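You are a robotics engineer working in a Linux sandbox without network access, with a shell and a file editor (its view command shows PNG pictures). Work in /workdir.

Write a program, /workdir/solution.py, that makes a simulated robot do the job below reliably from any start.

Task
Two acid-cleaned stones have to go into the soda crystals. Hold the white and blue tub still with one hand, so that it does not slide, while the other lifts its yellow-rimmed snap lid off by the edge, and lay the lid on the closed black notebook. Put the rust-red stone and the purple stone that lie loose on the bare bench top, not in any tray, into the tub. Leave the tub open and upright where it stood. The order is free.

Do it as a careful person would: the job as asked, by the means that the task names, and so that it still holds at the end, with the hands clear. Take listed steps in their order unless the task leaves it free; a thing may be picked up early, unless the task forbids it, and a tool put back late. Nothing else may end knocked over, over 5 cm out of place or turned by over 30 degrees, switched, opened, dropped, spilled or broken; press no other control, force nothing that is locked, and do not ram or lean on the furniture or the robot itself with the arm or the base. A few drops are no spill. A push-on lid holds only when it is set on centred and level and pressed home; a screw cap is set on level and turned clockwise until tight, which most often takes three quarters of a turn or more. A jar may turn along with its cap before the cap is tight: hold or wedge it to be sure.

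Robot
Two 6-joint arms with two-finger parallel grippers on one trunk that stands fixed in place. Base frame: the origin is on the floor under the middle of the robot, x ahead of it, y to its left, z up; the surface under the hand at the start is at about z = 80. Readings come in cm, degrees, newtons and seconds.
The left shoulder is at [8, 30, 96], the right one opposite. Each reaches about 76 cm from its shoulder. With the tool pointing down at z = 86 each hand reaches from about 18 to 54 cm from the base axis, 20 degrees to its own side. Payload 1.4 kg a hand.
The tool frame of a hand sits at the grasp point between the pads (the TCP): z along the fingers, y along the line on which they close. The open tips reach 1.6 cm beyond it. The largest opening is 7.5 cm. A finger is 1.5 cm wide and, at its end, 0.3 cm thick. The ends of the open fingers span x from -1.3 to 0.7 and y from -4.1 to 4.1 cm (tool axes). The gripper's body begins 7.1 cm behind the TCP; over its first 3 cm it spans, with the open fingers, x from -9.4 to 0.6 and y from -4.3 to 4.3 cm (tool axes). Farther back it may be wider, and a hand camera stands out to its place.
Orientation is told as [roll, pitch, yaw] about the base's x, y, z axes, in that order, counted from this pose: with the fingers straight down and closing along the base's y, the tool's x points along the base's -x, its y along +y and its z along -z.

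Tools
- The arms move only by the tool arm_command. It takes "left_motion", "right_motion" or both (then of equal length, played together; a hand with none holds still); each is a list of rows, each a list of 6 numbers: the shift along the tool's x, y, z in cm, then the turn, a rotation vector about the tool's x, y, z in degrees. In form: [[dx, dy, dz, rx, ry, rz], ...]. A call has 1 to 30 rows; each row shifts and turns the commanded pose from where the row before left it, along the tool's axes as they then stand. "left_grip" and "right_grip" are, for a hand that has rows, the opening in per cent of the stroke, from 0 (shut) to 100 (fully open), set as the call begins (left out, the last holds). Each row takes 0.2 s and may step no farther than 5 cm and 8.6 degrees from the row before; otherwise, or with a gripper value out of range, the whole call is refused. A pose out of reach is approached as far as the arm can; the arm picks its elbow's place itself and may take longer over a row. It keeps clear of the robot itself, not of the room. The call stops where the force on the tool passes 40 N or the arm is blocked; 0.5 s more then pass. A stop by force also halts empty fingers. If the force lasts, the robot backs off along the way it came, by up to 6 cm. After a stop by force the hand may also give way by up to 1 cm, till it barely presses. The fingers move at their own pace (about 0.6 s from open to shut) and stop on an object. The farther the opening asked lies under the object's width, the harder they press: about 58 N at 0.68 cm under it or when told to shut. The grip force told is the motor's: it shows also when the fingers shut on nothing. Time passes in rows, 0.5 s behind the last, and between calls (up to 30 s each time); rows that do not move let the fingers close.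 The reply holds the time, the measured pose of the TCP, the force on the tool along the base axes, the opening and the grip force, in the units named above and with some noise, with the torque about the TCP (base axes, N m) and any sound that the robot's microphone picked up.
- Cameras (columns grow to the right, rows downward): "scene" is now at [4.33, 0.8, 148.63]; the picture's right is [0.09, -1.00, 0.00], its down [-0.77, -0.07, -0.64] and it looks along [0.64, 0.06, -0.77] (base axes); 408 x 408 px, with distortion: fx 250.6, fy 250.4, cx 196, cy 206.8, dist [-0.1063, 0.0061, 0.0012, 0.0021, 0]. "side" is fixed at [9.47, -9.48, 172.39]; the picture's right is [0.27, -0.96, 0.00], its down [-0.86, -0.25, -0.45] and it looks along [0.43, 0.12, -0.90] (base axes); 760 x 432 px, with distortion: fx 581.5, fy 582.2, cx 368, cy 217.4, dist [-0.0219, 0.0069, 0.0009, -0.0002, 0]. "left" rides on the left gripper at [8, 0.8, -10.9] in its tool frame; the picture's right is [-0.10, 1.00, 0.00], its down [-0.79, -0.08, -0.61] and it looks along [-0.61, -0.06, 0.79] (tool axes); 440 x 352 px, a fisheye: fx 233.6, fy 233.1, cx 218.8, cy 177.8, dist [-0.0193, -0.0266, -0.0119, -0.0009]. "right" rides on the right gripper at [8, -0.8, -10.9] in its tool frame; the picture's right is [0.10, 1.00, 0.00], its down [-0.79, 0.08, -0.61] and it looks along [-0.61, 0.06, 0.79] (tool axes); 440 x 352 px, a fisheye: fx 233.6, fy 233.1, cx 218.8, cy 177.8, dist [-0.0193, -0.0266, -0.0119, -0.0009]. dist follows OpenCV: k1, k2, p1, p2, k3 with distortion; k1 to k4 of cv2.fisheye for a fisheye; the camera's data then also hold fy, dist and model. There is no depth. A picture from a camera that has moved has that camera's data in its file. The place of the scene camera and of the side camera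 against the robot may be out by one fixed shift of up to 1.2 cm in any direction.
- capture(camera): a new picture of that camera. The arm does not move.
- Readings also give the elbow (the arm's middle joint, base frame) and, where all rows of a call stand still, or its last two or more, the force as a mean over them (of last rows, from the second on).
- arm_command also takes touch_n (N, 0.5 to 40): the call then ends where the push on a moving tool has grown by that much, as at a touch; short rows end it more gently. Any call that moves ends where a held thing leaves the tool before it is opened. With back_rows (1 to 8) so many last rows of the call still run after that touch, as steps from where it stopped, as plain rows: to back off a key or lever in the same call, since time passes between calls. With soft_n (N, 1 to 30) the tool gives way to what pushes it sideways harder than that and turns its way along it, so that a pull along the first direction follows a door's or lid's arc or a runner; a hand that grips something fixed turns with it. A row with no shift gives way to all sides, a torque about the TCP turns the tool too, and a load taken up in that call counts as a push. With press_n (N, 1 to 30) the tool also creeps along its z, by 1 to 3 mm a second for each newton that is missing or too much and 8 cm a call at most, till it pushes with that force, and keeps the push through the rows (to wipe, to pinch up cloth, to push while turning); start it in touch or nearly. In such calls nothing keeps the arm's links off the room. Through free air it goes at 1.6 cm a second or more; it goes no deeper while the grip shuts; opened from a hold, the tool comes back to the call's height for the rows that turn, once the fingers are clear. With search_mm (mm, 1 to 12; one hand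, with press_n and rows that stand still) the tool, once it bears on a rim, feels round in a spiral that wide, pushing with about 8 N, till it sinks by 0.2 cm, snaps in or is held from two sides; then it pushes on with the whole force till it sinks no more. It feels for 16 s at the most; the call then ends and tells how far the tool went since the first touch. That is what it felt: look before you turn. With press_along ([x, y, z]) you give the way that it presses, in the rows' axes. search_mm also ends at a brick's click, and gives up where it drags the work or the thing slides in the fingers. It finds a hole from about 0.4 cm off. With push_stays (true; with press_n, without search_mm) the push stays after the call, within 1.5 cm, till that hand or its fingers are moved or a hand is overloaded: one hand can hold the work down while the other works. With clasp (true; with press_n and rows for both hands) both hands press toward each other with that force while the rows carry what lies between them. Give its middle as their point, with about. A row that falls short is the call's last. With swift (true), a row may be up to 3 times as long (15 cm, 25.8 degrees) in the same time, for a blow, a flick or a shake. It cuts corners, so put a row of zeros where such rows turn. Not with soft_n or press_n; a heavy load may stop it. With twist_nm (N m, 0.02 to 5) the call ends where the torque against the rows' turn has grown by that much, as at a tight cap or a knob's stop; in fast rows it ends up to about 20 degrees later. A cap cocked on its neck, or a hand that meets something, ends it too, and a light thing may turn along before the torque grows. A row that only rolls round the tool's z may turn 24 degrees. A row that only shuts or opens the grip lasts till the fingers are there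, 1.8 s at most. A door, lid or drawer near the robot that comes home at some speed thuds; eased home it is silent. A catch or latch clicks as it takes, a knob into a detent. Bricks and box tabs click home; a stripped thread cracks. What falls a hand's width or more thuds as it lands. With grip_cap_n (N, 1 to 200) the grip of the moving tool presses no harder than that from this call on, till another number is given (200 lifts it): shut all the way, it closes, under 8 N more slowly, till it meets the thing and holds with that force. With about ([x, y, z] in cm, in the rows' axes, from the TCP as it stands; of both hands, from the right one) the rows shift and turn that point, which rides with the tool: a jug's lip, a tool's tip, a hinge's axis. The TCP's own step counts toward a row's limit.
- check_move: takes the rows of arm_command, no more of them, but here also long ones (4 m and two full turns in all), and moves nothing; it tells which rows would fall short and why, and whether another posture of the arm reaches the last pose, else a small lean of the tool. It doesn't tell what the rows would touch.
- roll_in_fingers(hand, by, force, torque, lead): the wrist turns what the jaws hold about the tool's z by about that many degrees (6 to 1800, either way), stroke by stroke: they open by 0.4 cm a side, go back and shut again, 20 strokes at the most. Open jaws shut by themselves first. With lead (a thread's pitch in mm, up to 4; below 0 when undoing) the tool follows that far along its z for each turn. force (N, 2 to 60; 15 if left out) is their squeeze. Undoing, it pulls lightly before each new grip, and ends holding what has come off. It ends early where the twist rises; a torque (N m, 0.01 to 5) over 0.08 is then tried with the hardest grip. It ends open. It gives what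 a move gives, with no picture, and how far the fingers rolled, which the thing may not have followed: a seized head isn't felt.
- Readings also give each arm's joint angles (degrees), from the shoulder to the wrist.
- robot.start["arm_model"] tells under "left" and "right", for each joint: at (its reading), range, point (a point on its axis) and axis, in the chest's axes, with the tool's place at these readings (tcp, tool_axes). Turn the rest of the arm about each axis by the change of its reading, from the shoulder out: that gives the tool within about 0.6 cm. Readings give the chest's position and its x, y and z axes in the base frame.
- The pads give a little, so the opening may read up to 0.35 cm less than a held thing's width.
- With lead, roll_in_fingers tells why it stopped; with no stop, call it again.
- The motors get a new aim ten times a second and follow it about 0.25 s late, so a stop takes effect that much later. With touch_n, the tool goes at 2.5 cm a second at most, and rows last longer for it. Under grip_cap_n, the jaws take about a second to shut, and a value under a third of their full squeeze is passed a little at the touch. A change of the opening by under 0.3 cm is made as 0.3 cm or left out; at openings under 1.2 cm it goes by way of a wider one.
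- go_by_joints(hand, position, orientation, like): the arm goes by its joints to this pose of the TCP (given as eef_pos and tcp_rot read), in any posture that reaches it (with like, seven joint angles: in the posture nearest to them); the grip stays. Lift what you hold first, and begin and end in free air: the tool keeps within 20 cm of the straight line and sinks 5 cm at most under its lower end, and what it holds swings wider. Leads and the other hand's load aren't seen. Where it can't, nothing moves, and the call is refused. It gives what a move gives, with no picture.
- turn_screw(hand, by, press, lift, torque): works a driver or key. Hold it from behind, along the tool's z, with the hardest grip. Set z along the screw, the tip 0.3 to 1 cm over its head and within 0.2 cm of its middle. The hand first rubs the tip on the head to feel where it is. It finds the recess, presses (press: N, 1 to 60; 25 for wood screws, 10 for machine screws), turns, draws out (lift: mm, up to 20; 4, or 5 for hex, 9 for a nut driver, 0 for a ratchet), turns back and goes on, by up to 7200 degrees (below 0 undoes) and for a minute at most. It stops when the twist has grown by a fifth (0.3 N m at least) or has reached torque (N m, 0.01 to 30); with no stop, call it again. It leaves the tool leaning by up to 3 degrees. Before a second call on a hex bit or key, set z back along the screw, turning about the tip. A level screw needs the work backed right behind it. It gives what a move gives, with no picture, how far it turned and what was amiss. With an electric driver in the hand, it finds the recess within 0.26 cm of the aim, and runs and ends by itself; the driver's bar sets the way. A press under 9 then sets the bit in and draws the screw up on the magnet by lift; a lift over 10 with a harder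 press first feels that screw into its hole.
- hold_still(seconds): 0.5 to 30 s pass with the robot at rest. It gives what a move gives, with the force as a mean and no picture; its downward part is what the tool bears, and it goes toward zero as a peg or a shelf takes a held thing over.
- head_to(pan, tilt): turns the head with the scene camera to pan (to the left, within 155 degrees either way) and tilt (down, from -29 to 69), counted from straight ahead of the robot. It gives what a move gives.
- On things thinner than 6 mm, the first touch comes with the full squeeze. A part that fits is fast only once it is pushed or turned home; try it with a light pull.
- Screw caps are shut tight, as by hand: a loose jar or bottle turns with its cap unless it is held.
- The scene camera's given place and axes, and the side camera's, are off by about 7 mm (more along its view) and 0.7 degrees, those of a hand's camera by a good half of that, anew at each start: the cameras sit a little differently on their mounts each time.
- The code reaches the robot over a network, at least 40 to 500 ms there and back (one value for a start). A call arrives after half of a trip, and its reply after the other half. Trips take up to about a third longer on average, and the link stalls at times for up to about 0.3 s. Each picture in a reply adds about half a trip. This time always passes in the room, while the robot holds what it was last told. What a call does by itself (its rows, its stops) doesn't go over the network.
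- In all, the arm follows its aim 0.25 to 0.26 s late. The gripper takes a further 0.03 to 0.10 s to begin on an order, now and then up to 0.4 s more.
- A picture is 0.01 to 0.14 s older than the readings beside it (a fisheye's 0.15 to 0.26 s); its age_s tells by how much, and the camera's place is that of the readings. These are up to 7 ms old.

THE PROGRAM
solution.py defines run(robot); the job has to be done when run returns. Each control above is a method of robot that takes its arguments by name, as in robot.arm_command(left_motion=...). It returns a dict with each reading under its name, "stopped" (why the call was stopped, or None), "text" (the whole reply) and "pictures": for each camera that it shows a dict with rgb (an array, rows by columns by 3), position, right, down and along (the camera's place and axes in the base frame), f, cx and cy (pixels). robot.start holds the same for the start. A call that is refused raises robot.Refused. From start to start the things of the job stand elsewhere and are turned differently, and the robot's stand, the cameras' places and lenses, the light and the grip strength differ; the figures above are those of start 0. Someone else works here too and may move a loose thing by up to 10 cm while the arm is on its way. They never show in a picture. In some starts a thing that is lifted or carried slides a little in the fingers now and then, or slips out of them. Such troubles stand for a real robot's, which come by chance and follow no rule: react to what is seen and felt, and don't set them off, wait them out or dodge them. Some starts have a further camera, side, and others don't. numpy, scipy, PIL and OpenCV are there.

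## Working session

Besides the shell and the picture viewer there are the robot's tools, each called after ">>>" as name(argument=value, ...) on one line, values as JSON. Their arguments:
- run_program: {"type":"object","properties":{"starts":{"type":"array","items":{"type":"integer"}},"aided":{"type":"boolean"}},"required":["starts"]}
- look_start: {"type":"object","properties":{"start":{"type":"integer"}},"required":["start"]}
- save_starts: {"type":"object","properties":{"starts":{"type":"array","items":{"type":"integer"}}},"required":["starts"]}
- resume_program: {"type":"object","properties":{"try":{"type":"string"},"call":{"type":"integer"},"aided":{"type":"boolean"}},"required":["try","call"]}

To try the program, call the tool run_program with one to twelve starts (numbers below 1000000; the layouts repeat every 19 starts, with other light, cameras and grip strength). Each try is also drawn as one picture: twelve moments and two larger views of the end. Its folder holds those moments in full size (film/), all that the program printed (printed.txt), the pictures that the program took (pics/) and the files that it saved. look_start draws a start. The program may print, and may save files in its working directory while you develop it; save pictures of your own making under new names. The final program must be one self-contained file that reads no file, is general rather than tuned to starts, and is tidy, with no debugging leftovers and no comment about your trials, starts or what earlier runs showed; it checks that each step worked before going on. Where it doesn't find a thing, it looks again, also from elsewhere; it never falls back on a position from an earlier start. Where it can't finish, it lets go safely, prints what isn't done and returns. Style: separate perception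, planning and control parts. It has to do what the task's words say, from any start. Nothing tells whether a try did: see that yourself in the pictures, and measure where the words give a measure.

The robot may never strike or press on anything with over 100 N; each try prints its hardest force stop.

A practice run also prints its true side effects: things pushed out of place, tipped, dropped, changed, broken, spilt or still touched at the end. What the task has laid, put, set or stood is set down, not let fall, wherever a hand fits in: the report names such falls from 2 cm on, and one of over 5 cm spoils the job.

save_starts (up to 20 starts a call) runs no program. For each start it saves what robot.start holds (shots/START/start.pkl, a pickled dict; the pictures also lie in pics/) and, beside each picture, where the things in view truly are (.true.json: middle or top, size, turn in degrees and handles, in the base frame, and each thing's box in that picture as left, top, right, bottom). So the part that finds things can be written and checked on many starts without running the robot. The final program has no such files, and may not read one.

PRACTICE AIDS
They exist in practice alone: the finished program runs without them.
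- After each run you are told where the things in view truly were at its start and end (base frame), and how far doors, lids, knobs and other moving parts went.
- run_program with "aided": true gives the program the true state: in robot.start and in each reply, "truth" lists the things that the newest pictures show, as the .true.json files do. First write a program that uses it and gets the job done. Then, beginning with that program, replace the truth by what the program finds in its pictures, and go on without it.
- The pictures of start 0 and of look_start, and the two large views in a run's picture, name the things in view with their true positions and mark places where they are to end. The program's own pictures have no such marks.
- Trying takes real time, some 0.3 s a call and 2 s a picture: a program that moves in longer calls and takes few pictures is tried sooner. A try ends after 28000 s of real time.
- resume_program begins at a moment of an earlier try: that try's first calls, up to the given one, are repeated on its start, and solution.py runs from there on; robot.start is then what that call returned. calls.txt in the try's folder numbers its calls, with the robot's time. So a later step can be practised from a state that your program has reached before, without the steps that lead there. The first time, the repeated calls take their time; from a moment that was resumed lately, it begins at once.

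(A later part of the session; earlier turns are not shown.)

View /workdir/v/a.png

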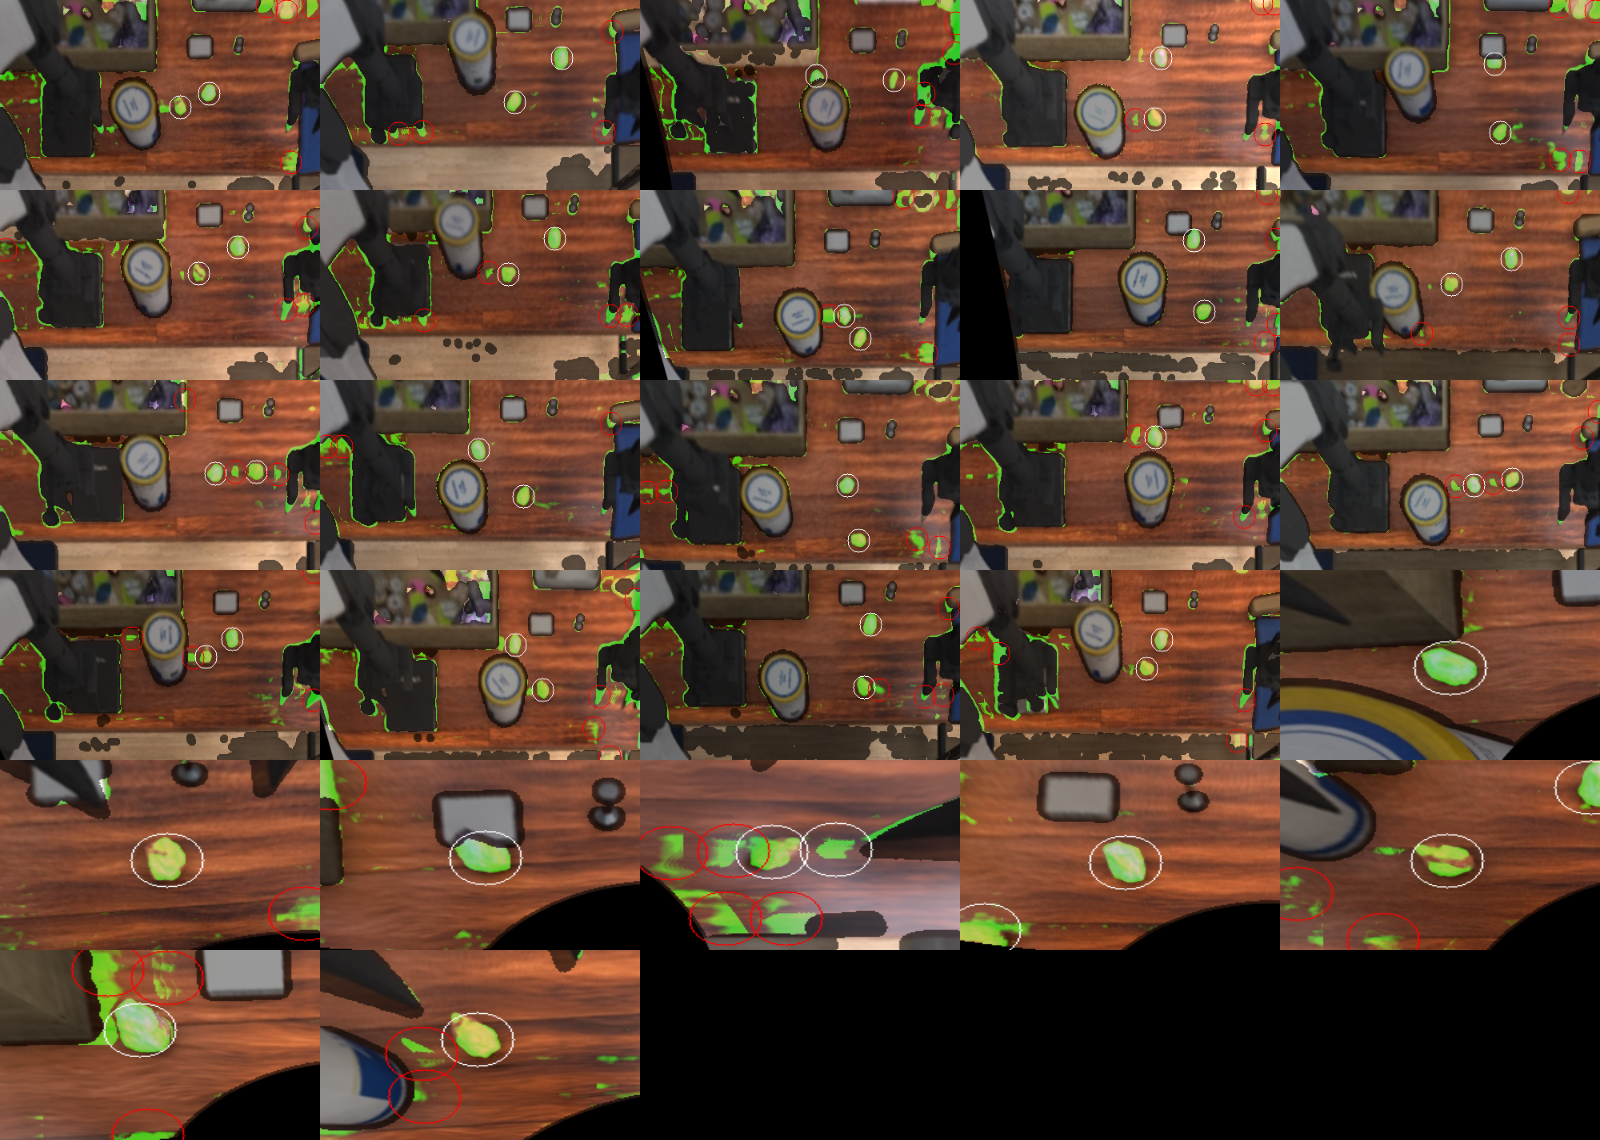

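```bash
cd /workdir && ls . src dev && wc -l src/* dev/*.py && cat src/a_geometry.py src/b_view.py
```

```text
.:
__pycache__
crop.py
dev
mont.py
pics
runs
shots
solution.py
src
start0
tbl.py
v

dev:
base0.py
base1.py
build.sh
cam.py
data.py
dbg.py
kin.py
last.sh
lib.py
mk.sh
sheet.py
stat.py
t1.py
t2.py
t3.py
t4.py
t5.py
t6.py
t7.py
t8.py
t9.py
tubfit.py
x.py
xp.py

src:
a_geometry.py
b_view.py
c_bench.py
f_kin.py
h_control.py
   83 src/a_geometry.py
   49 src/b_view.py
  164 src/c_bench.py
   92 src/f_kin.py
   80 src/h_control.py
   15 dev/base0.py
  102 dev/base1.py
   35 dev/cam.py
    7 dev/data.py
   20 dev/dbg.py
   67 dev/kin.py
   11 dev/lib.py
   14 dev/sheet.py
   25 dev/stat.py
   18 dev/t1.py
    9 dev/t2.py
   33 dev/t3.py
   10 dev/t4.py
   25 dev/t5.py
   16 dev/t6.py
   14 dev/t7.py
   13 dev/t8.py
   18 dev/t9.py
   88 dev/tubfit.py
   12 dev/x.py
   65 dev/xp.py
 1085 total
"""Open the soda tub with two hands, lay its lid on the notebook and put the two loose stones in.

Lengths are in cm, angles in degrees and forces in N unless a name says otherwise.
"""
from collections import namedtuple

import cv2
import numpy as np
from scipy import ndimage
from scipy.optimize import least_squares
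from scipy.spatial.transform import Rotation

# ======================================================================================
# The things of the job, and geometry
# ======================================================================================

BENCH = 80.0
TUB_HEIGHT, TUB_FOOT_R, TUB_RIM_R = 10.7, 5.0, 5.53
STRIPE_HEIGHT, FILL_HEIGHT = 9.5, 5.5
LID_R, LID_BOTTOM, LID_TOP = 5.84, 10.23, 11.08
NOTEBOOK_TOP = 1.3
STONE_HEIGHT, STONE_R = 2.8, 2.0
STONES = ("rust-red", "purple")
FULL_OPENING = 7.5
UP = np.array([0.0, 0.0, 1.0])

Pose = namedtuple("Pose", "p R")


class Trouble(Exception):
    """A step did not work out."""


def unit(v):
    return np.asarray(v, float) / np.linalg.norm(v)


def turn(vector):
    """Rotation matrix of a rotation vector in radians."""
    return cv2.Rodrigues(np.asarray(vector, float))[0]


def turn_vector(matrix):
    return Rotation.from_matrix(matrix).as_rotvec()


def heading(azimuth):
    a = np.radians(azimuth)
    return np.stack([np.cos(a), np.sin(a), 0 * a], -1)


def azimuth_of(v):
    return np.degrees(np.arctan2(v[1], v[0]))


def flat_distance(a, b):
    return np.linalg.norm((np.asarray(a)[..., :2] - np.asarray(b)[..., :2]), axis=-1)


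def aim(azimuth, dip, roll=0.0):
    """Tool axes with the fingers pointing along azimuth, dip below level; roll 0 has the camera below."""
    ahead, c, s = heading(azimuth), np.cos(np.radians(dip)), np.sin(np.radians(dip))
    z, x = ahead * c - UP * s, -ahead * s - UP * c
    return np.c_[x, np.cross(z, x), z] @ turn([0, 0, np.radians(roll)])


def moved(pose, shift):
    return Pose(pose.p + shift, pose.R)


def within(frame, pose):
    """A pose given in the base frame, as seen from frame."""
    return Pose((pose.p - frame.p) @ frame.R, frame.R.T @ pose.R)


def placed(frame, pose):
    """A pose given in frame, as seen from the base."""
    return Pose(frame.p + frame.R @ pose.p, frame.R @ pose.R)


def wall_radius(height):
    return TUB_FOOT_R + (TUB_RIM_R - TUB_FOOT_R) * height / TUB_HEIGHT


# ======================================================================================
# Perception
# ======================================================================================

class View:
    """A picture with the place and lens of its camera."""

    def __init__(self, picture, shift=0.0):
        self.rgb = np.asarray(picture["rgb"]).astype(np.float32)
        self.p = np.array(picture["position"], float) + shift
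        self.R = Rotation.from_matrix(np.c_[picture["right"], picture["down"], picture["along"]]).as_matrix()
        self.focal = np.array([picture["f"], picture.get("fy", picture["f"])])
        self.centre = np.array([picture["cx"], picture["cy"]])
        self.dist = np.r_[picture.get("dist", []), np.zeros(5)]
        self.fisheye = picture.get("model") == "fisheye"

    def project(self, points):
        """Pixels of base-frame points; what lies outside the lens's field lands outside the picture."""
        local, k = (np.asarray(points, float) - self.p) @ self.R, self.dist
        x, y, z = local[..., 0], local[..., 1], local[..., 2]
        radius = np.hypot(x, y) + 1e-9
        angle = np.arctan2(radius, z)
        if self.fisheye:
            a2 = angle ** 2
            gain = angle * (1 + a2 * (k[0] + a2 * (k[1] + a2 * (k[2] + a2 * k[3])))) / radius
            u, v = x * gain, y * gain
        else:
            x, y = x / np.maximum(z, 1e-3), y / np.maximum(z, 1e-3)
            r2 = np.minimum(x * x + y * y, 4.0)
            gain = 1 + r2 * (k[0] + r2 * (k[1] + r2 * k[4]))
            u = x * gain + 2 * k[2] * x * y + k[3] * (r2 + 2 * x * x)
            v = y * gain + k[2] * (r2 + 2 * y * y) + 2 * k[3] * x * y
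        pixels = np.stack([u, v], -1) * self.focal + self.centre
        return np.where((angle < 1.0)[..., None], pixels, -99.0)

    def sees(self, pixels, border=3):
        size = np.array(self.rgb.shape[1::-1])
        return ((pixels > border) & (pixels < size - 1 - border)).all(-1)


def sample(image, pixels):
    """Values of image at an array of (column, row) pairs; zero outside."""
    pixels = np.asarray(pixels, np.float32)
    flat = pixels.reshape(-1, 2)
    flat = np.vstack([flat, np.zeros((-len(flat) % 512, 2), np.float32)]).reshape(-1, 512, 2)
    values = cv2.remap(image, flat[..., 0], flat[..., 1], cv2.INTER_LINEAR, borderMode=cv2.BORDER_CONSTANT)
    return values.reshape((-1,) + image.shape[2:])[:pixels.size // 2].reshape(pixels.shape[:-1] + image.shape[2:])
```

```bash
cd /workdir && cat src/c_bench.py
```

```text
def hull_mask(view, points, grow=0):
    """The pixels that the convex body spanned by points covers."""
    mask = np.zeros(view.rgb.shape[:2], np.uint8)
    pixels = view.project(points)
    pixels = pixels[pixels[:, 0] != -99.0]
    if len(pixels) >= 3:
        hull = cv2.convexHull(np.round(pixels).astype(np.int32))
        cv2.fillConvexPoly(mask, hull, 1)
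        cv2.polylines(mask, [hull], True, 1, 2 * grow + 1)
    return mask > 0


def circle(radius, height=0.0, count=36):
    return radius * heading(np.linspace(0, 360, count, endpoint=False)) + UP * height


def finger_mask(view, tool, opening, holding=False):
    """The pixels of a hand's camera that its own gripper and its load cover."""
    parts = [[(x, y, z) for x in (-9.4, 0.8) for y in (-5.5, 0, 5.5) for z in (-6.3, -8)]]
    for side in (-1, 1):
        outline = [(0.7, 0.35, 1.6), (-0.9, 0.35, 1.6), (0.7, 2.5, -5.0), (-6.3, 0.5, -4.0), (-9.0, 0.5, -6.3), (0.7, 2.5, -6.5)]
        parts.append([(x, side * (opening / 2 + y), z) for x, thick, z in outline for y in (0, thick)])
    if holding:
        parts.append([(x, y, z) for x in (-3, 3) for y in (-opening / 2, opening / 2) for z in (-1.5, 3)])
    return np.any([hull_mask(view, tool.p + np.array(part) @ tool.R.T, 3) for part in parts], axis=0)


def tub_mask(view, foot, grow=0.0):
    return hull_mask(view, foot + np.vstack([circle(TUB_FOOT_R + grow), circle(LID_R + grow, LID_TOP)]), 1)


def camera_error(view, tool, opening):
    """How far a hand's camera sits from where it is said to, in tool axes, from its two fingertips."""
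    tips = tool.p + np.array([(0.5, side * (opening / 2 + 0.15), 1.6) for side in (-1, 1)]) @ tool.R.T
    zoom, reach, found = 4, 24, []
    offsets = np.arange(-reach, reach, 1 / zoom)
    window = np.stack(np.meshgrid(offsets, offsets), -1)
    for expected in view.project(tips):
        grey = cv2.GaussianBlur(sample(view.rgb, expected + window).mean(-1), (0, 0), 0.5 * zoom)
        dark, light = np.percentile(grey, 2), np.median(grey[:reach])
        labels, _ = ndimage.label(grey < (dark + light) / 2)
        bottom = labels[-1][labels[-1] > 0]
        if light - dark < 40 or not len(bottom):
            return None
        rows, columns = np.nonzero(labels == np.bincount(bottom).argmax())
        if rows.min() == 0:
            return None
        found.append(expected + [offsets[columns[rows < rows.min() + 2 * zoom]].mean(), offsets[rows.min()]])
    fit = least_squares(lambda error: (view.project(tips - tool.R @ error) - found).ravel(), np.zeros(3), diff_step=1e-3)
    return fit.x if np.linalg.norm(fit.x) < 1.6 and abs(fit.fun).max() < 2.5 else None


class TopView:
    """A picture laid onto a level plane; rows run along x, columns along y and so along the wood's grain."""

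    def __init__(self, view, height, middle, reach, cell, hidden=None):
        x, y = (np.arange(m - r, m + r, cell) for m, r in zip(middle, reach))
        self.cell = cell
        self.points = np.stack(np.meshgrid(x, y, [height], indexing="ij"), -1)[:, :, 0]
        pixels = view.project(self.points)
        self.valid = view.sees(pixels)
        if hidden is not None:
            self.valid &= sample(hidden.astype(np.float32), pixels) < 0.1
        self.rgb = sample(cv2.GaussianBlur(view.rgb, (0, 0), 0.6), pixels)
        logs = np.log(cv2.GaussianBlur(self.rgb, (0, 0), 1.3) + 4)
        self.light, self.green, self.blue = logs.mean(-1), logs[..., 1] - logs[..., 0], logs[..., 2] - logs[..., 1]
        reddish = self.valid & (self.green < -0.25)
        self.wood_light = np.median(self.light[reddish]) if reddish.any() else 4.0
        pale = self.light > self.wood_light + 0.85
        self.foreign = self.valid & (pale | (self.green > -0.12) | (self.green > self.blue + 0.05))
        self.wood = self.valid & ~self.foreign

    def mean_within(self, values, outer, inner=-1.0):
        """At each cell, the mean of values over a disc or a ring round it."""
        steps = np.arange(-int(outer / self.cell), int(outer / self.cell) + 1) * self.cell
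        distance = np.hypot(*np.meshgrid(steps, steps))
        kernel = ((distance <= outer) & (distance > inner)).astype(np.float32)
        return cv2.filter2D(values.astype(np.float32), -1, kernel / kernel.sum(), borderType=cv2.BORDER_CONSTANT)

    def peak(self, score):
        index = np.unravel_index(score.argmax(), score.shape)
        return self.points[index], score[index]

    def beside(self, values, usable, side):
        """At each cell, the median of the usable values a stone's width to one side; NaN where there are too few."""
        pad = int(7.5 / self.cell)
        values = np.pad(np.where(usable[..., None], values, np.inf), ((0, 0), (pad, pad), (0, 0)), constant_values=np.inf)
        starts = pad + side * (np.linspace(2.8, 7.4, 11) / self.cell).astype(int)
        ranked = np.sort([values[:, start:start + usable.shape[1]] for start in starts], axis=0)
        count = np.isfinite(ranked).sum(0)
        return np.where(count >= 4, np.take_along_axis(ranked, count[None] // 2, 0)[0], np.nan)

    def off_grain(self, usable):
        """How far each cell stands out from the wood on both its sides, in units of the wood's own scatter."""
        tone, distances = np.stack([self.light, self.green, self.blue], -1), []
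        for side in (-1, 1):
            rest = tone - self.beside(tone, usable, side)
            usual = usable & np.isfinite(rest[..., 0])
            distance = np.full(usable.shape, np.nan)
            for _ in range(3):
                if usual.sum() < 200:
                    break
                scatter = np.cov(rest[usual].T) + np.diag([0.04, 0.007, 0.007]) ** 2
                colour = np.einsum("ijk,kl,ijl->ij", rest[..., 1:], np.linalg.inv(scatter[1:, 1:]), rest[..., 1:])
                distance = np.sqrt(colour + np.maximum(rest[..., 0], 0) ** 2 / scatter[0, 0])
                usual &= (distance < 3) & (rest[..., 0] > -0.2)
            distances.append(distance)
        return np.nan_to_num(np.fmin(*distances))


def work_area(view, height, hidden=None):
    return TopView(view, height, (55, 10), (28, 50), 0.25, hidden)


def find_lid(view, height):
    """The middle of the lid, lying level with its top at height; None if it isn't seen."""
    top = work_area(view, height)
    yellow = (top.blue < -0.45) & (top.green > -0.35) & (top.light > top.wood_light + 0.3)
    pale = (top.light > top.wood_light + 0.6) & (abs(top.blue) < 0.25)
    middle, score = top.peak(top.mean_within(yellow, 5.8, 5.1) * top.mean_within(pale, 3.5))
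    return middle if score > 0.35 else None


def find_notebook(view, hidden=None):
    """The middle of the black notebook's cover; None if it isn't seen."""
    top = work_area(view, BENCH + NOTEBOOK_TOP, hidden)
    black = top.valid & (top.green > -0.2) & (abs(top.blue) < 0.17) & (top.light < top.wood_light + 0.75)
    best, reach = (None, 0.6), int(16 / top.cell)
    offsets = np.stack(np.meshgrid(*[np.arange(-reach, reach + 1) * top.cell] * 2, indexing="ij"), -1)
    for angle in range(0, 180, 6):
        beyond = np.maximum(abs(offsets @ heading(angle)[:2]) - 10.5, abs(offsets @ heading(angle + 90)[:2]) - 7.75)
        cover, margin = beyond < 0, (beyond > 0) & (beyond < 2)
        kernel = (cover / cover.sum() - margin / margin.sum()).astype(np.float32)
        found = top.peak(cv2.filter2D(black.astype(np.float32), -1, kernel, borderType=cv2.BORDER_CONSTANT))
        best = max(best, found, key=lambda item: item[1])
    return best[0]


Sighting = namedtuple("Sighting", "kind place score")


def find_stones(top):
    """Rust-red and purple stones that lie on the bare bench, the clearest first."""
    thick = top.mean_within(top.mean_within(top.foreign, 0.5) > 0.85, 1.2) > 0.01
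    usable = top.valid & ~thick
    stony = np.clip((top.off_grain(usable) - 2.2) / 2.5, 0, 1) * usable
    top.stony=stony; top.usable=usable
    score = top.mean_within(stony, 1.5) - 1.5 * top.mean_within(stony, 4.2, 3.2)
    bare = top.mean_within(top.wood, 5.5, 3.0) / np.maximum(top.mean_within(top.valid, 5.5, 3.0), 0.3)
    score *= np.clip((bare - 0.45) / 0.25, 0, 1)
    sightings = []
    while len(sightings) < 6:
        place, value = top.peak(score)
        if value < 0.3:
            break
        score[flat_distance(top.points, place) < 3.8] = 0
        for _ in range(4):
            weight = stony * (flat_distance(top.points, place) < 2.7)
            place = np.tensordot(weight, top.points, 2) / weight.sum()
        green, blue = ((weight * tone).sum() / weight.sum() for tone in (top.green, top.blue))
        sightings.append(Sighting((green-np.median(top.green[top.wood]),blue-np.median(top.blue[top.wood]),(weight*top.light).sum()/weight.sum()-top.wood_light,weight.sum()*top.cell**2), place, value))
    return sightings
```

```bash
cd /workdir && cat src/f_kin.py src/h_control.py
```

```text
# ======================================================================================
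# Planning
# ======================================================================================

class Kinematics:
    """One arm's chain of six joints."""

    STIFFNESS = np.array([80.0, 80.0, 80.0, 10.0, 10.0, 10.0])  # N m per radian

    def __init__(self, model, chest):
        self.used = [i for i, axis in enumerate(model["axis"]) if np.linalg.norm(axis) > 0.5]
        self.zero = np.array(model["at"])[self.used]
        self.limits = np.array(model["range"])[self.used]
        self.points = np.array(model["point"])[self.used] + chest
        self.axes = np.array([unit(model["axis"][i]) for i in self.used])
        self.tool = Pose(np.array(model["tcp"]) + chest,
                         Rotation.from_matrix(np.array(model["tool_axes"]).T).as_matrix())

    def chain(self, q):
        """The tool's pose, and a point and the axis of each joint."""
        R, shift, points, axes = np.eye(3), np.zeros(3), [], []
        for point, axis, angle in zip(self.points, self.axes, np.radians(q - self.zero)):
            points.append(R @ point + shift)
            axes.append(R @ axis)
            R = R @ turn(axis * angle)
            shift = points[-1] - R @ point
        return Pose(R @ self.tool.p + shift, R @ self.tool.R), np.array(points), np.array(axes)

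    def forward(self, q):
        return self.chain(q)[0]

    def refine(self, goal, q, margin):
        """Joint angles next to q that come closest to goal, and the remaining error."""
        error = np.inf
        for _ in range(40):
            pose, points, axes = self.chain(q)
            miss = np.r_[goal.p - pose.p, 20 * turn_vector(goal.R @ pose.R.T)]
            last, error = error, np.linalg.norm(miss)
            if error < 0.02 or abs(last - error) < 0.002:
                break
            jacobian = np.vstack([np.cross(axes, pose.p - points).T, 20 * axes.T])
            step = np.degrees(np.linalg.solve(jacobian.T @ jacobian + np.eye(6), jacobian.T @ miss))
            q = np.clip(q + step * min(1, 20 / abs(step).max()), self.limits[:, 0] + margin, self.limits[:, 1] - margin)
        return q, error

    def solve(self, goal, near=None, margin=3.0):
        """Joint angles that reach goal, or None."""
        guesses = [] if near is None else [near]
        for guess in guesses + [np.array([0.0, 30, 100, 0, 90, 0])]:
            q, error = self.refine(goal, guess, margin)
            if error < 0.1:
                return q
        return None

    def loaded(self, q, force):
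        """The joint aim with which the soft arm, held at q, presses with force at its fingertips."""
        pose, points, axes = self.chain(q)
        levers = (pose.p + 1.4 * pose.R[:, 2] - points) / 100
        return q + np.degrees(np.cross(axes, levers) @ force / self.STIFFNESS)


def rows_between(start, end, count):
    """Rows for arm_command that lead straight from start to end."""
    twist = turn_vector(start.R.T @ end.R)
    step = (end.p - start.p) / count
    return [[float(a) for a in np.r_[step @ start.R @ turn(twist * i / count), np.degrees(twist) / count]]
            for i in range(count)]


def straight_rows(start, end, pace):
    angle = np.degrees(np.linalg.norm(turn_vector(start.R.T @ end.R)))
    return rows_between(start, end, int(max(np.linalg.norm(end.p - start.p) / pace, angle / (2 * pace))) + 1)


def joint_rows(kinematics, start, end, count):
    """Rows that follow the straight line between two sets of joint angles."""
    poses = [kinematics.forward(q) for q in np.linspace(start, end, count + 1)]
    return [rows_between(a, b, 1)[0] for a, b in zip(poses, poses[1:])]


def paced_joint_rows(kinematics, start, end, pace):
    fine = np.array(joint_rows(kinematics, start, end, 12))
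    longest = max(np.linalg.norm(fine[:, :3], axis=1).max(), np.linalg.norm(fine[:, 3:], axis=1).max() / 2)
    return joint_rows(kinematics, start, end, int(12 * longest / pace) + 1)


def ready_pose(side):
    """Raised, out of the head camera's way, with the fingers standing against the far wall."""
    sign = 1 if side == "left" else -1
    return Pose(np.array([47.0, 36.0 * sign, 114.0]), aim(8 * sign, 15))


# ======================================================================================
# Control
# ======================================================================================

STILL = [0.0] * 6
FAST, CAREFUL, SLOW = 3.3, 1.5, 0.5  # cm a row


class Link:
    """The robot with its newest readings."""

    def __init__(self, robot):
        self.robot, self.readings = robot, robot.start

    def call(self, control, **arguments):
        try:
            reply = getattr(self.robot, control)(**arguments)
        except self.robot.Refused as refusal:
            raise Trouble(f"{control} was refused: {refusal}") from refusal
        if "left_eef_pos" in reply:
            self.readings = reply
        return reply

    def picture(self, camera):
        return self.call("capture", camera=camera)["pictures"][camera]

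    def heard(self, sound):
        return any(line.startswith("heard") and sound in line for line in self.readings["text"].splitlines())


class Arm:
    def __init__(self, link, side):
        self.link, self.side = link, side
        start = link.robot.start
        self.kinematics = Kinematics(start["arm_model"][side], np.array(start["chest position"]))
        self.camera_error = np.zeros(3)

    @property
    def pose(self):
        readings = self.link.readings
        R = Rotation.from_euler("xyz", readings[f"{self.side}_tcp_rot"], degrees=True).as_matrix()
        return Pose(np.array(readings[f"{self.side}_eef_pos"], float), R @ np.diag([-1.0, 1.0, -1.0]))

    @property
    def joints(self):
        return np.array(self.link.readings[f"{self.side}_joint angles"], float)[self.kinematics.used]

    @property
    def opening(self):
        return self.link.readings[f"{self.side}_gripper_width"]

    def play(self, rows, opening=None, **options):
        if opening is not None:
            options[f"{self.side}_grip"] = float(np.clip(100 * opening / FULL_OPENING, 0, 100))
        for first in range(0, len(rows), 30):
            reply = self.link.call("arm_command", **{f"{self.side}_motion": rows[first:first + 30]}, **options)
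            if reply["stopped"]:
                raise Trouble(f"the {self.side} arm {reply['stopped']}")

    def grip(self, opening, **options):
        self.play([STILL] * 5, opening, **options)

    def line(self, goal, pace=CAREFUL, opening=None):
        self.play(straight_rows(self.pose, goal, pace), opening)

    def shift(self, by, pace=CAREFUL, opening=None):
        self.line(moved(self.pose, by), pace, opening)

    def swing(self, goal, pace=FAST, opening=None):
        """Go to goal by the joints; for changes of posture in free air."""
        q = self.kinematics.solve(goal, self.joints)
        if q is None:
            raise Trouble(f"the {self.side} arm can't reach {np.round(goal.p)}")
        self.play(paced_joint_rows(self.kinematics, self.joints, q, pace), opening)

    def look(self):
        self.play([STILL])
        return View(self.link.picture(self.side), self.pose.R @ self.camera_error)
```

```bash
cd /workdir && cat dev/tubfit.py dev/xp.py
```

```text
# tub profile, heights from its foot
SH=dict(lid_r=5.84,lid_lo=10.23,lid_hi=11.08,top_r=5.8,ring_o=4.88,ring_i=4.26,ring_z=10.92,stripe_z=9.5,foot_r=5.0,rim_r=5.53,foot_z=0.0)
def channels(rgb):
    f=rgb.astype(np.float32)
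    return dict(yellow=f[...,1]-f[...,2],blue=f[...,2]-f[...,0],red=f[...,0],light=f[...,2])
def tub_points(v,c,A,S,n=72,lid=True):
    """c foot centre, A axes. -> list of (local points, local tangents, outward hint, channel, kind)"""
    e=(v.p-c)@A; th=np.linspace(0,2*np.pi,n,endpoint=False)
    U=np.c_[np.cos(th),np.sin(th),0*th]; T=np.c_[-np.sin(th),np.cos(th),0*th]
    out=[]
    def ring(r,z,sel,hint,ch,kind='step'):
        P=U*r+UP*z
        if sel.any(): out.append((P[sel],T[sel],np.broadcast_to(hint,P.shape)[sel],ch,kind))
    def facing(r): return U@e-r
    rho=np.hypot(*e[:2]); wall=lambda z:S['foot_r']+(S['rim_r']-S['foot_r'])*z/10.7
    def clear(r,z):   # not hidden by the skirt
        if e[2]<=S['lid_lo']: return np.ones(n,bool)
        P=U*r+UP*z; Q=P+(e-P)*((S['lid_lo']-z-.25)/(e[2]-z))
        return np.hypot(Q[:,0],Q[:,1])>S['lid_r'] if lid else np.ones(n,bool)
    if lid:
        above=e[2]>S['lid_hi']
        ring(S['lid_r'],S['lid_lo'],facing(S['lid_r'])>.15*rho,-UP,'yellow')
        if above: ring(S['top_r'],S['lid_hi'],facing(S['lid_r'])<0,U,'yellow')
        else: ring(S['top_r'],S['lid_hi'],facing(S['lid_r'])>.15*rho,UP,'yellow')
        if e[2]-S['lid_hi']>.3*rho:
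            ring(S['ring_o'],S['ring_z'],th>=0,-U,'yellow')
            ring(S['ring_i'],S['ring_z'],th>=0,U,'red')
    r=wall(S['stripe_z']); ring(r,S['stripe_z'],(facing(r)>.2*rho)&clear(r,S['stripe_z']),UP,'red','line')
    r=S['foot_r']; ring(r,S['foot_z'],(facing(r)>.2*rho)&clear(r,0),-UP,'light')
    zs=np.linspace(1,8.5,12); k=(S['rim_r']-S['foot_r'])/10.7
    co=(S['foot_r']+k*e[2])/rho
    if co<.9:
      for sg in (1,-1):
        a=np.arctan2(e[1],e[0])+sg*np.arccos(co); u=np.array([np.cos(a),np.sin(a),0])
        P=u*wall(zs)[:,None]+UP*zs[:,None]
        ok=np.ones(len(zs),bool)
        if lid and e[2]>S['lid_lo']:
            Q=P+(e-P)*((S['lid_lo']-zs-.3)/(e[2]-zs))[:,None]; ok=np.hypot(Q[:,0],Q[:,1])>S['lid_r']
        if ok.any(): out.append((P[ok],np.tile(UP+k*u,(len(zs),1))[ok],np.tile(u,(len(zs),1))[ok],'light','step'))
    return out
def find_edges(v,ch,c,A,S,w,mask=None,lid=True):
    res=[]; s=np.arange(-w-2,w+2.01,.5)
    for gi,(P,T,H,name,kind) in enumerate(tub_points(v,c,A,S,lid=lid)):
        X=c+P@A.T; uv=v.project(X); t=v.project(X+.05*T@A.T)-uv; t/=np.linalg.norm(t,axis=1)[:,None]
        nrm=np.c_[-t[:,1],t[:,0]]; nrm*=np.sign(((v.project(X+.05*H@A.T)-uv)*nrm).sum(1))[:,None]
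        G=uv[:,None]+s[None,:,None]*nrm[:,None]
        pr=sum(sample(ch[name],G+o*t[:,None]) for o in (-1,0,1))/3
        g=pr[:,2:-6]-pr[:,6:-2] if kind=='step' else np.minimum(pr[:,:-8],pr[:,8:])-pr[:,4:-4]
        if kind=='line': g=np.where(g>0,(pr[:,:-8]+pr[:,8:])/2-pr[:,4:-4],g)
        k=np.clip(g.argmax(1),1,g.shape[1]-2); i=np.arange(len(k)); a,b_,d=g[i,k-1],g[i,k],g[i,k+1]
        off=s[4:-4][k]+.5*np.clip(.5*(a-d)/np.minimum(a-2*b_+d,-1e-6),-1,1)
        ok=(b_>10)&(b_>=a)&(b_>=d); E=uv+off[:,None]*nrm
        h,wd=ch[name].shape; ok&=(E[:,0]>3)&(E[:,0]<wd-4)&(E[:,1]>3)&(E[:,1]<h-4)
        if mask is not None: ok&=sample(mask,E)<.1
        res.append((P[ok],E[ok],nrm[ok],len(P),name,kind))
    return res
def tilt(a): return rot([a[0],a[1],0])
def fit_tub(v,c,S=SH,mask=None,lid=True,free_tilt=True,widths=(8,5,3,2,2),a=(0,0)):
    ch=channels(v.rgb); x=np.r_[c,a]
    for w in widths:
        E=find_edges(v,ch,x[:3],tilt(x[3:]),S,w,mask,lid)
        P,uv,N=(np.vstack([e[i] for e in E]) for i in range(3))
        if len(P)<12: return None
        f=lambda x:np.r_[((v.project(x[:3]+P@tilt(x[3:]).T)-uv)*N).sum(1),x[3:]*(5 if free_tilt else 1e3)]
        x=least_squares(f,x,loss='cauchy',f_scale=max(.5,w/4)).x
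    r=f(x)[:-2]
    return dict(c=x[:3],a=x[3:],A=tilt(x[3:]),good=(abs(r)<1).sum(),total=sum(e[3] for e in E),rms=np.sqrt(np.mean(r[abs(r)<1.5]**2)),E=E)
def yellow_mask(rgb):
    f=cv2.GaussianBlur(rgb,(0,0),.7).astype(np.float32); R,G,B=f[...,0],f[...,1],f[...,2]
    return ((G-B)>.4*G)&(G>.62*R)&(G<1.08*R)&(G-B>28)
def coarse_tub(v,c,span=45):
    """turn the view's ray to where the lid's rim matches the yellow pixels"""
    m=cv2.GaussianBlur(yellow_mask(v.rgb).astype(np.float32),(0,0),2)
    th=np.linspace(0,2*np.pi,60,endpoint=False); U=np.c_[np.cos(th),np.sin(th),0*th]
    top=c+UP*10.8; d=top-v.p; D=np.linalg.norm(d); z=d/D; x=unit(np.cross(z,[1e-3,0,1])); y=np.cross(z,x)
    g=np.arange(-span,span+1,2.)/v.f[0]*D; best=(-1,c)
    for k in (.92,1,1.08):
        O=(g[:,None,None]*x+g[None,:,None]*y).reshape(-1,3)+d*(k-1)
        sc=sample(m,v.project(top+O[:,None]+5.5*U[None])).mean(1)
        i=sc.argmax()
        if sc[i]>best[0]: best=(sc[i],c+O[i])
    return best[1],best[0]
def draw_fit(v,F,sc=2):
    im=cv2.resize(v.rgb[...,::-1],None,fx=sc,fy=sc,interpolation=cv2.INTER_CUBIC)
    for P,E,N,*_ in F['E']:
        for p,e in zip(v.project(F['c']+P@F['A'].T),E):
            cv2.circle(im,tuple(int(round(a)) for a in (e+.5)*sc-.5),1,(0,0,255),-1); cv2.circle(im,tuple(int(round(a)) for a in (p+.5)*sc-.5),1,(0,255,0),-1)
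    return im
def look(b,h,c,tag='',span=45):
    b.send(h,[Z]); v=View(b.cap(h,tag))
    F=fit_tub(v,coarse_tub(v,c,span)[0] if span else c)
    p,R=b.pose(h); A=F['A']
    F['tcp']=(p-F['c'])@A; F['Rt']=A.T@R
    z=F['Rt'][:,2]
    print(f"  look {h} {tag}: foot {F['c']} tilt {np.degrees(F['a'])} good {F['good']}/{F['total']} tcp in tub {F['tcp']} r={np.hypot(*F['tcp'][:2]):.2f} az {np.degrees(np.arctan2(z[1],z[0])):.1f} dip {np.degrees(-np.arcsin(z[2])):.1f}")
    return F
def tr(b,tag,cam='side'):
    b.cap(cam,tag)
    print('  truth',tag,*[(n[:4],b.truth[n]['centre'],b.truth[n]['tilt'],b.truth[n]['yaw']) for n in ('soda crystals tub','lid') if n in b.truth])
def servo(b,h,F,p,R,**kw):
    return b.line(h,F['c']+F['A']@p,F['A']@R,**kw)
def jac(K,q):
    p,R,P,A=K.fk(q,True); return np.vstack([np.cross(A,p-P).T/100,A.T])
def wrench(b,h): return np.r_[b.r.get(h+'_mean force',b.r[h+'_ft_force']),b.r[h+'_ft_torque']]
KP=np.array([80,80,80,10,10,10.])
class Spring:
    def __init__(s,b,h):
        s.b,s.h=b,h; s.K=b.kin[h]; s.q=b.q(h); s.qc=s.q.copy()
    def rows(s,F,M=(0,0,0),n=4,dp=(0,0,0),dr=(0,0,0)):
        p,R=s.K.fk(s.q); R=rot(np.radians(dr))@R; q=s.K.ik1(p+dp,R,s.q,margin=0)[0]
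        W=np.r_[F,np.cross(R[:,2]*.014,F)+M]
        qc=q+np.degrees(jac(s.K,q).T@W/KP)
        P=[s.K.fk(s.qc+(qc-s.qc)*u) for u in np.linspace(0,1,n+1)]; s.qc=qc
        return [rows_between(*a,*c,n=1)[0] for a,c in zip(P,P[1:])]
def both(b,l,r,rest=3,**kw):
    x=b.note(b.robot.arm_command(left_motion=l+[Z]*rest,right_motion=r+[Z]*rest,**kw))
    if x['stopped']: print('STOP',x['stopped'])
    if 'short' in x['text'] or 'clear' in x['text']: print(x['text'])
def pinch_pose(phi,AL,DL,r,hgt,w):
    R=aim(AL,DL,-90); yup=R[:,1]*np.sign(R[2,1])
    return heading(phi)*r+UP*hgt-1.6*R[:,2]+w/2*yup,R
def thumb_pose(phi,az,dip,lead,r,hgt,w):
    n=heading(phi); z=aim(az,dip)[:,2]
    a=unit(UP-z*z[2]); c=np.cross(z,a)
    T=np.radians(np.arange(-80,80,.25)); Y=np.cos(T)[:,None]*a+np.sin(T)[:,None]*c
    up=Y[abs(Y@n-np.sin(np.radians(lead+2.7))).argmin()]
    R0_=aim(az,dip,-90); s=np.sign(R0_[2,1]); y=up*s; R=np.c_[np.cross(y,z),y,z]
    tip=R@[.7,0,1.6]-up*(w/2+.3)
    return n*r+UP*hgt-tip,R
def tips(F,w):
    R=F['Rt']; up=R[:,1]*np.sign(R[2,1]); o=[]
    for s in (-1,1):
        t=F['tcp']+R@[.7,0,1.6]+s*up*(w/2+.3); o.append(f"phi {np.degrees(np.arctan2(t[1],t[0])):.1f} gap {np.hypot(*t[:2])-5-.05*t[2]:.2f} h {t[2]:.2f}")
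    print('     tips',o)
def look2(b,h,F,tag='',w=None):
    b.send(h,[Z]); v=View(b.cap(h,tag)); best=None
    for a in (F['a'],F['a']+[.06,0],F['a']-[.06,0],F['a']+[0,.06],F['a']-[0,.06]):
        top=F['c']+F['A'][:,2]*9
        G=fit_tub(v,top-tilt(a)[:,2]*9,a=a)
        if G and (best is None or G['good']>best['good']): best=G
        if best and best['good']>.85*best['total']: break
    F=best; p,R=b.pose(h); A=F['A']
    F['tcp']=(p-F['c'])@A; F['Rt']=A.T@R; z=F['Rt'][:,2]
    s=f"  {h} {tag}: foot {F['c']} tilt {np.degrees(F['a'])} {F['good']}/{F['total']} tcp {F['tcp']} r={np.hypot(*F['tcp'][:2]):.2f} az {np.degrees(np.arctan2(z[1],z[0])):.1f} dip {np.degrees(-np.arcsin(z[2])):.1f}"
    if h=='left':
        w=b.r['left_gripper_width']; R=F['Rt']; up=R[:,1]*np.sign(R[2,1])
        for sg in (-1,1):
            t=F['tcp']+R@[.7,0,1.6]+sg*up*(w/2+.3); s+=f" | phi {np.degrees(np.arctan2(t[1],t[0])):.0f} gap {np.hypot(*t[:2])-5-.05*t[2]:.2f} h {t[2]:.2f}"
            if sg<0: F['tip']=t; F['phi']=np.degrees(np.arctan2(t[1],t[0])); F['lead']=np.degrees(np.arcsin(up@heading(F['phi'])))-2.7
        s+=f" lead {F['lead']:.1f}"
    T=b.truth.get('soda crystals tub'); L=b.truth.get('lid')
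    print(s,'T',T and (T['centre'],T['tilt']),L and (L['centre'][2],L['tilt']))
    return F
```

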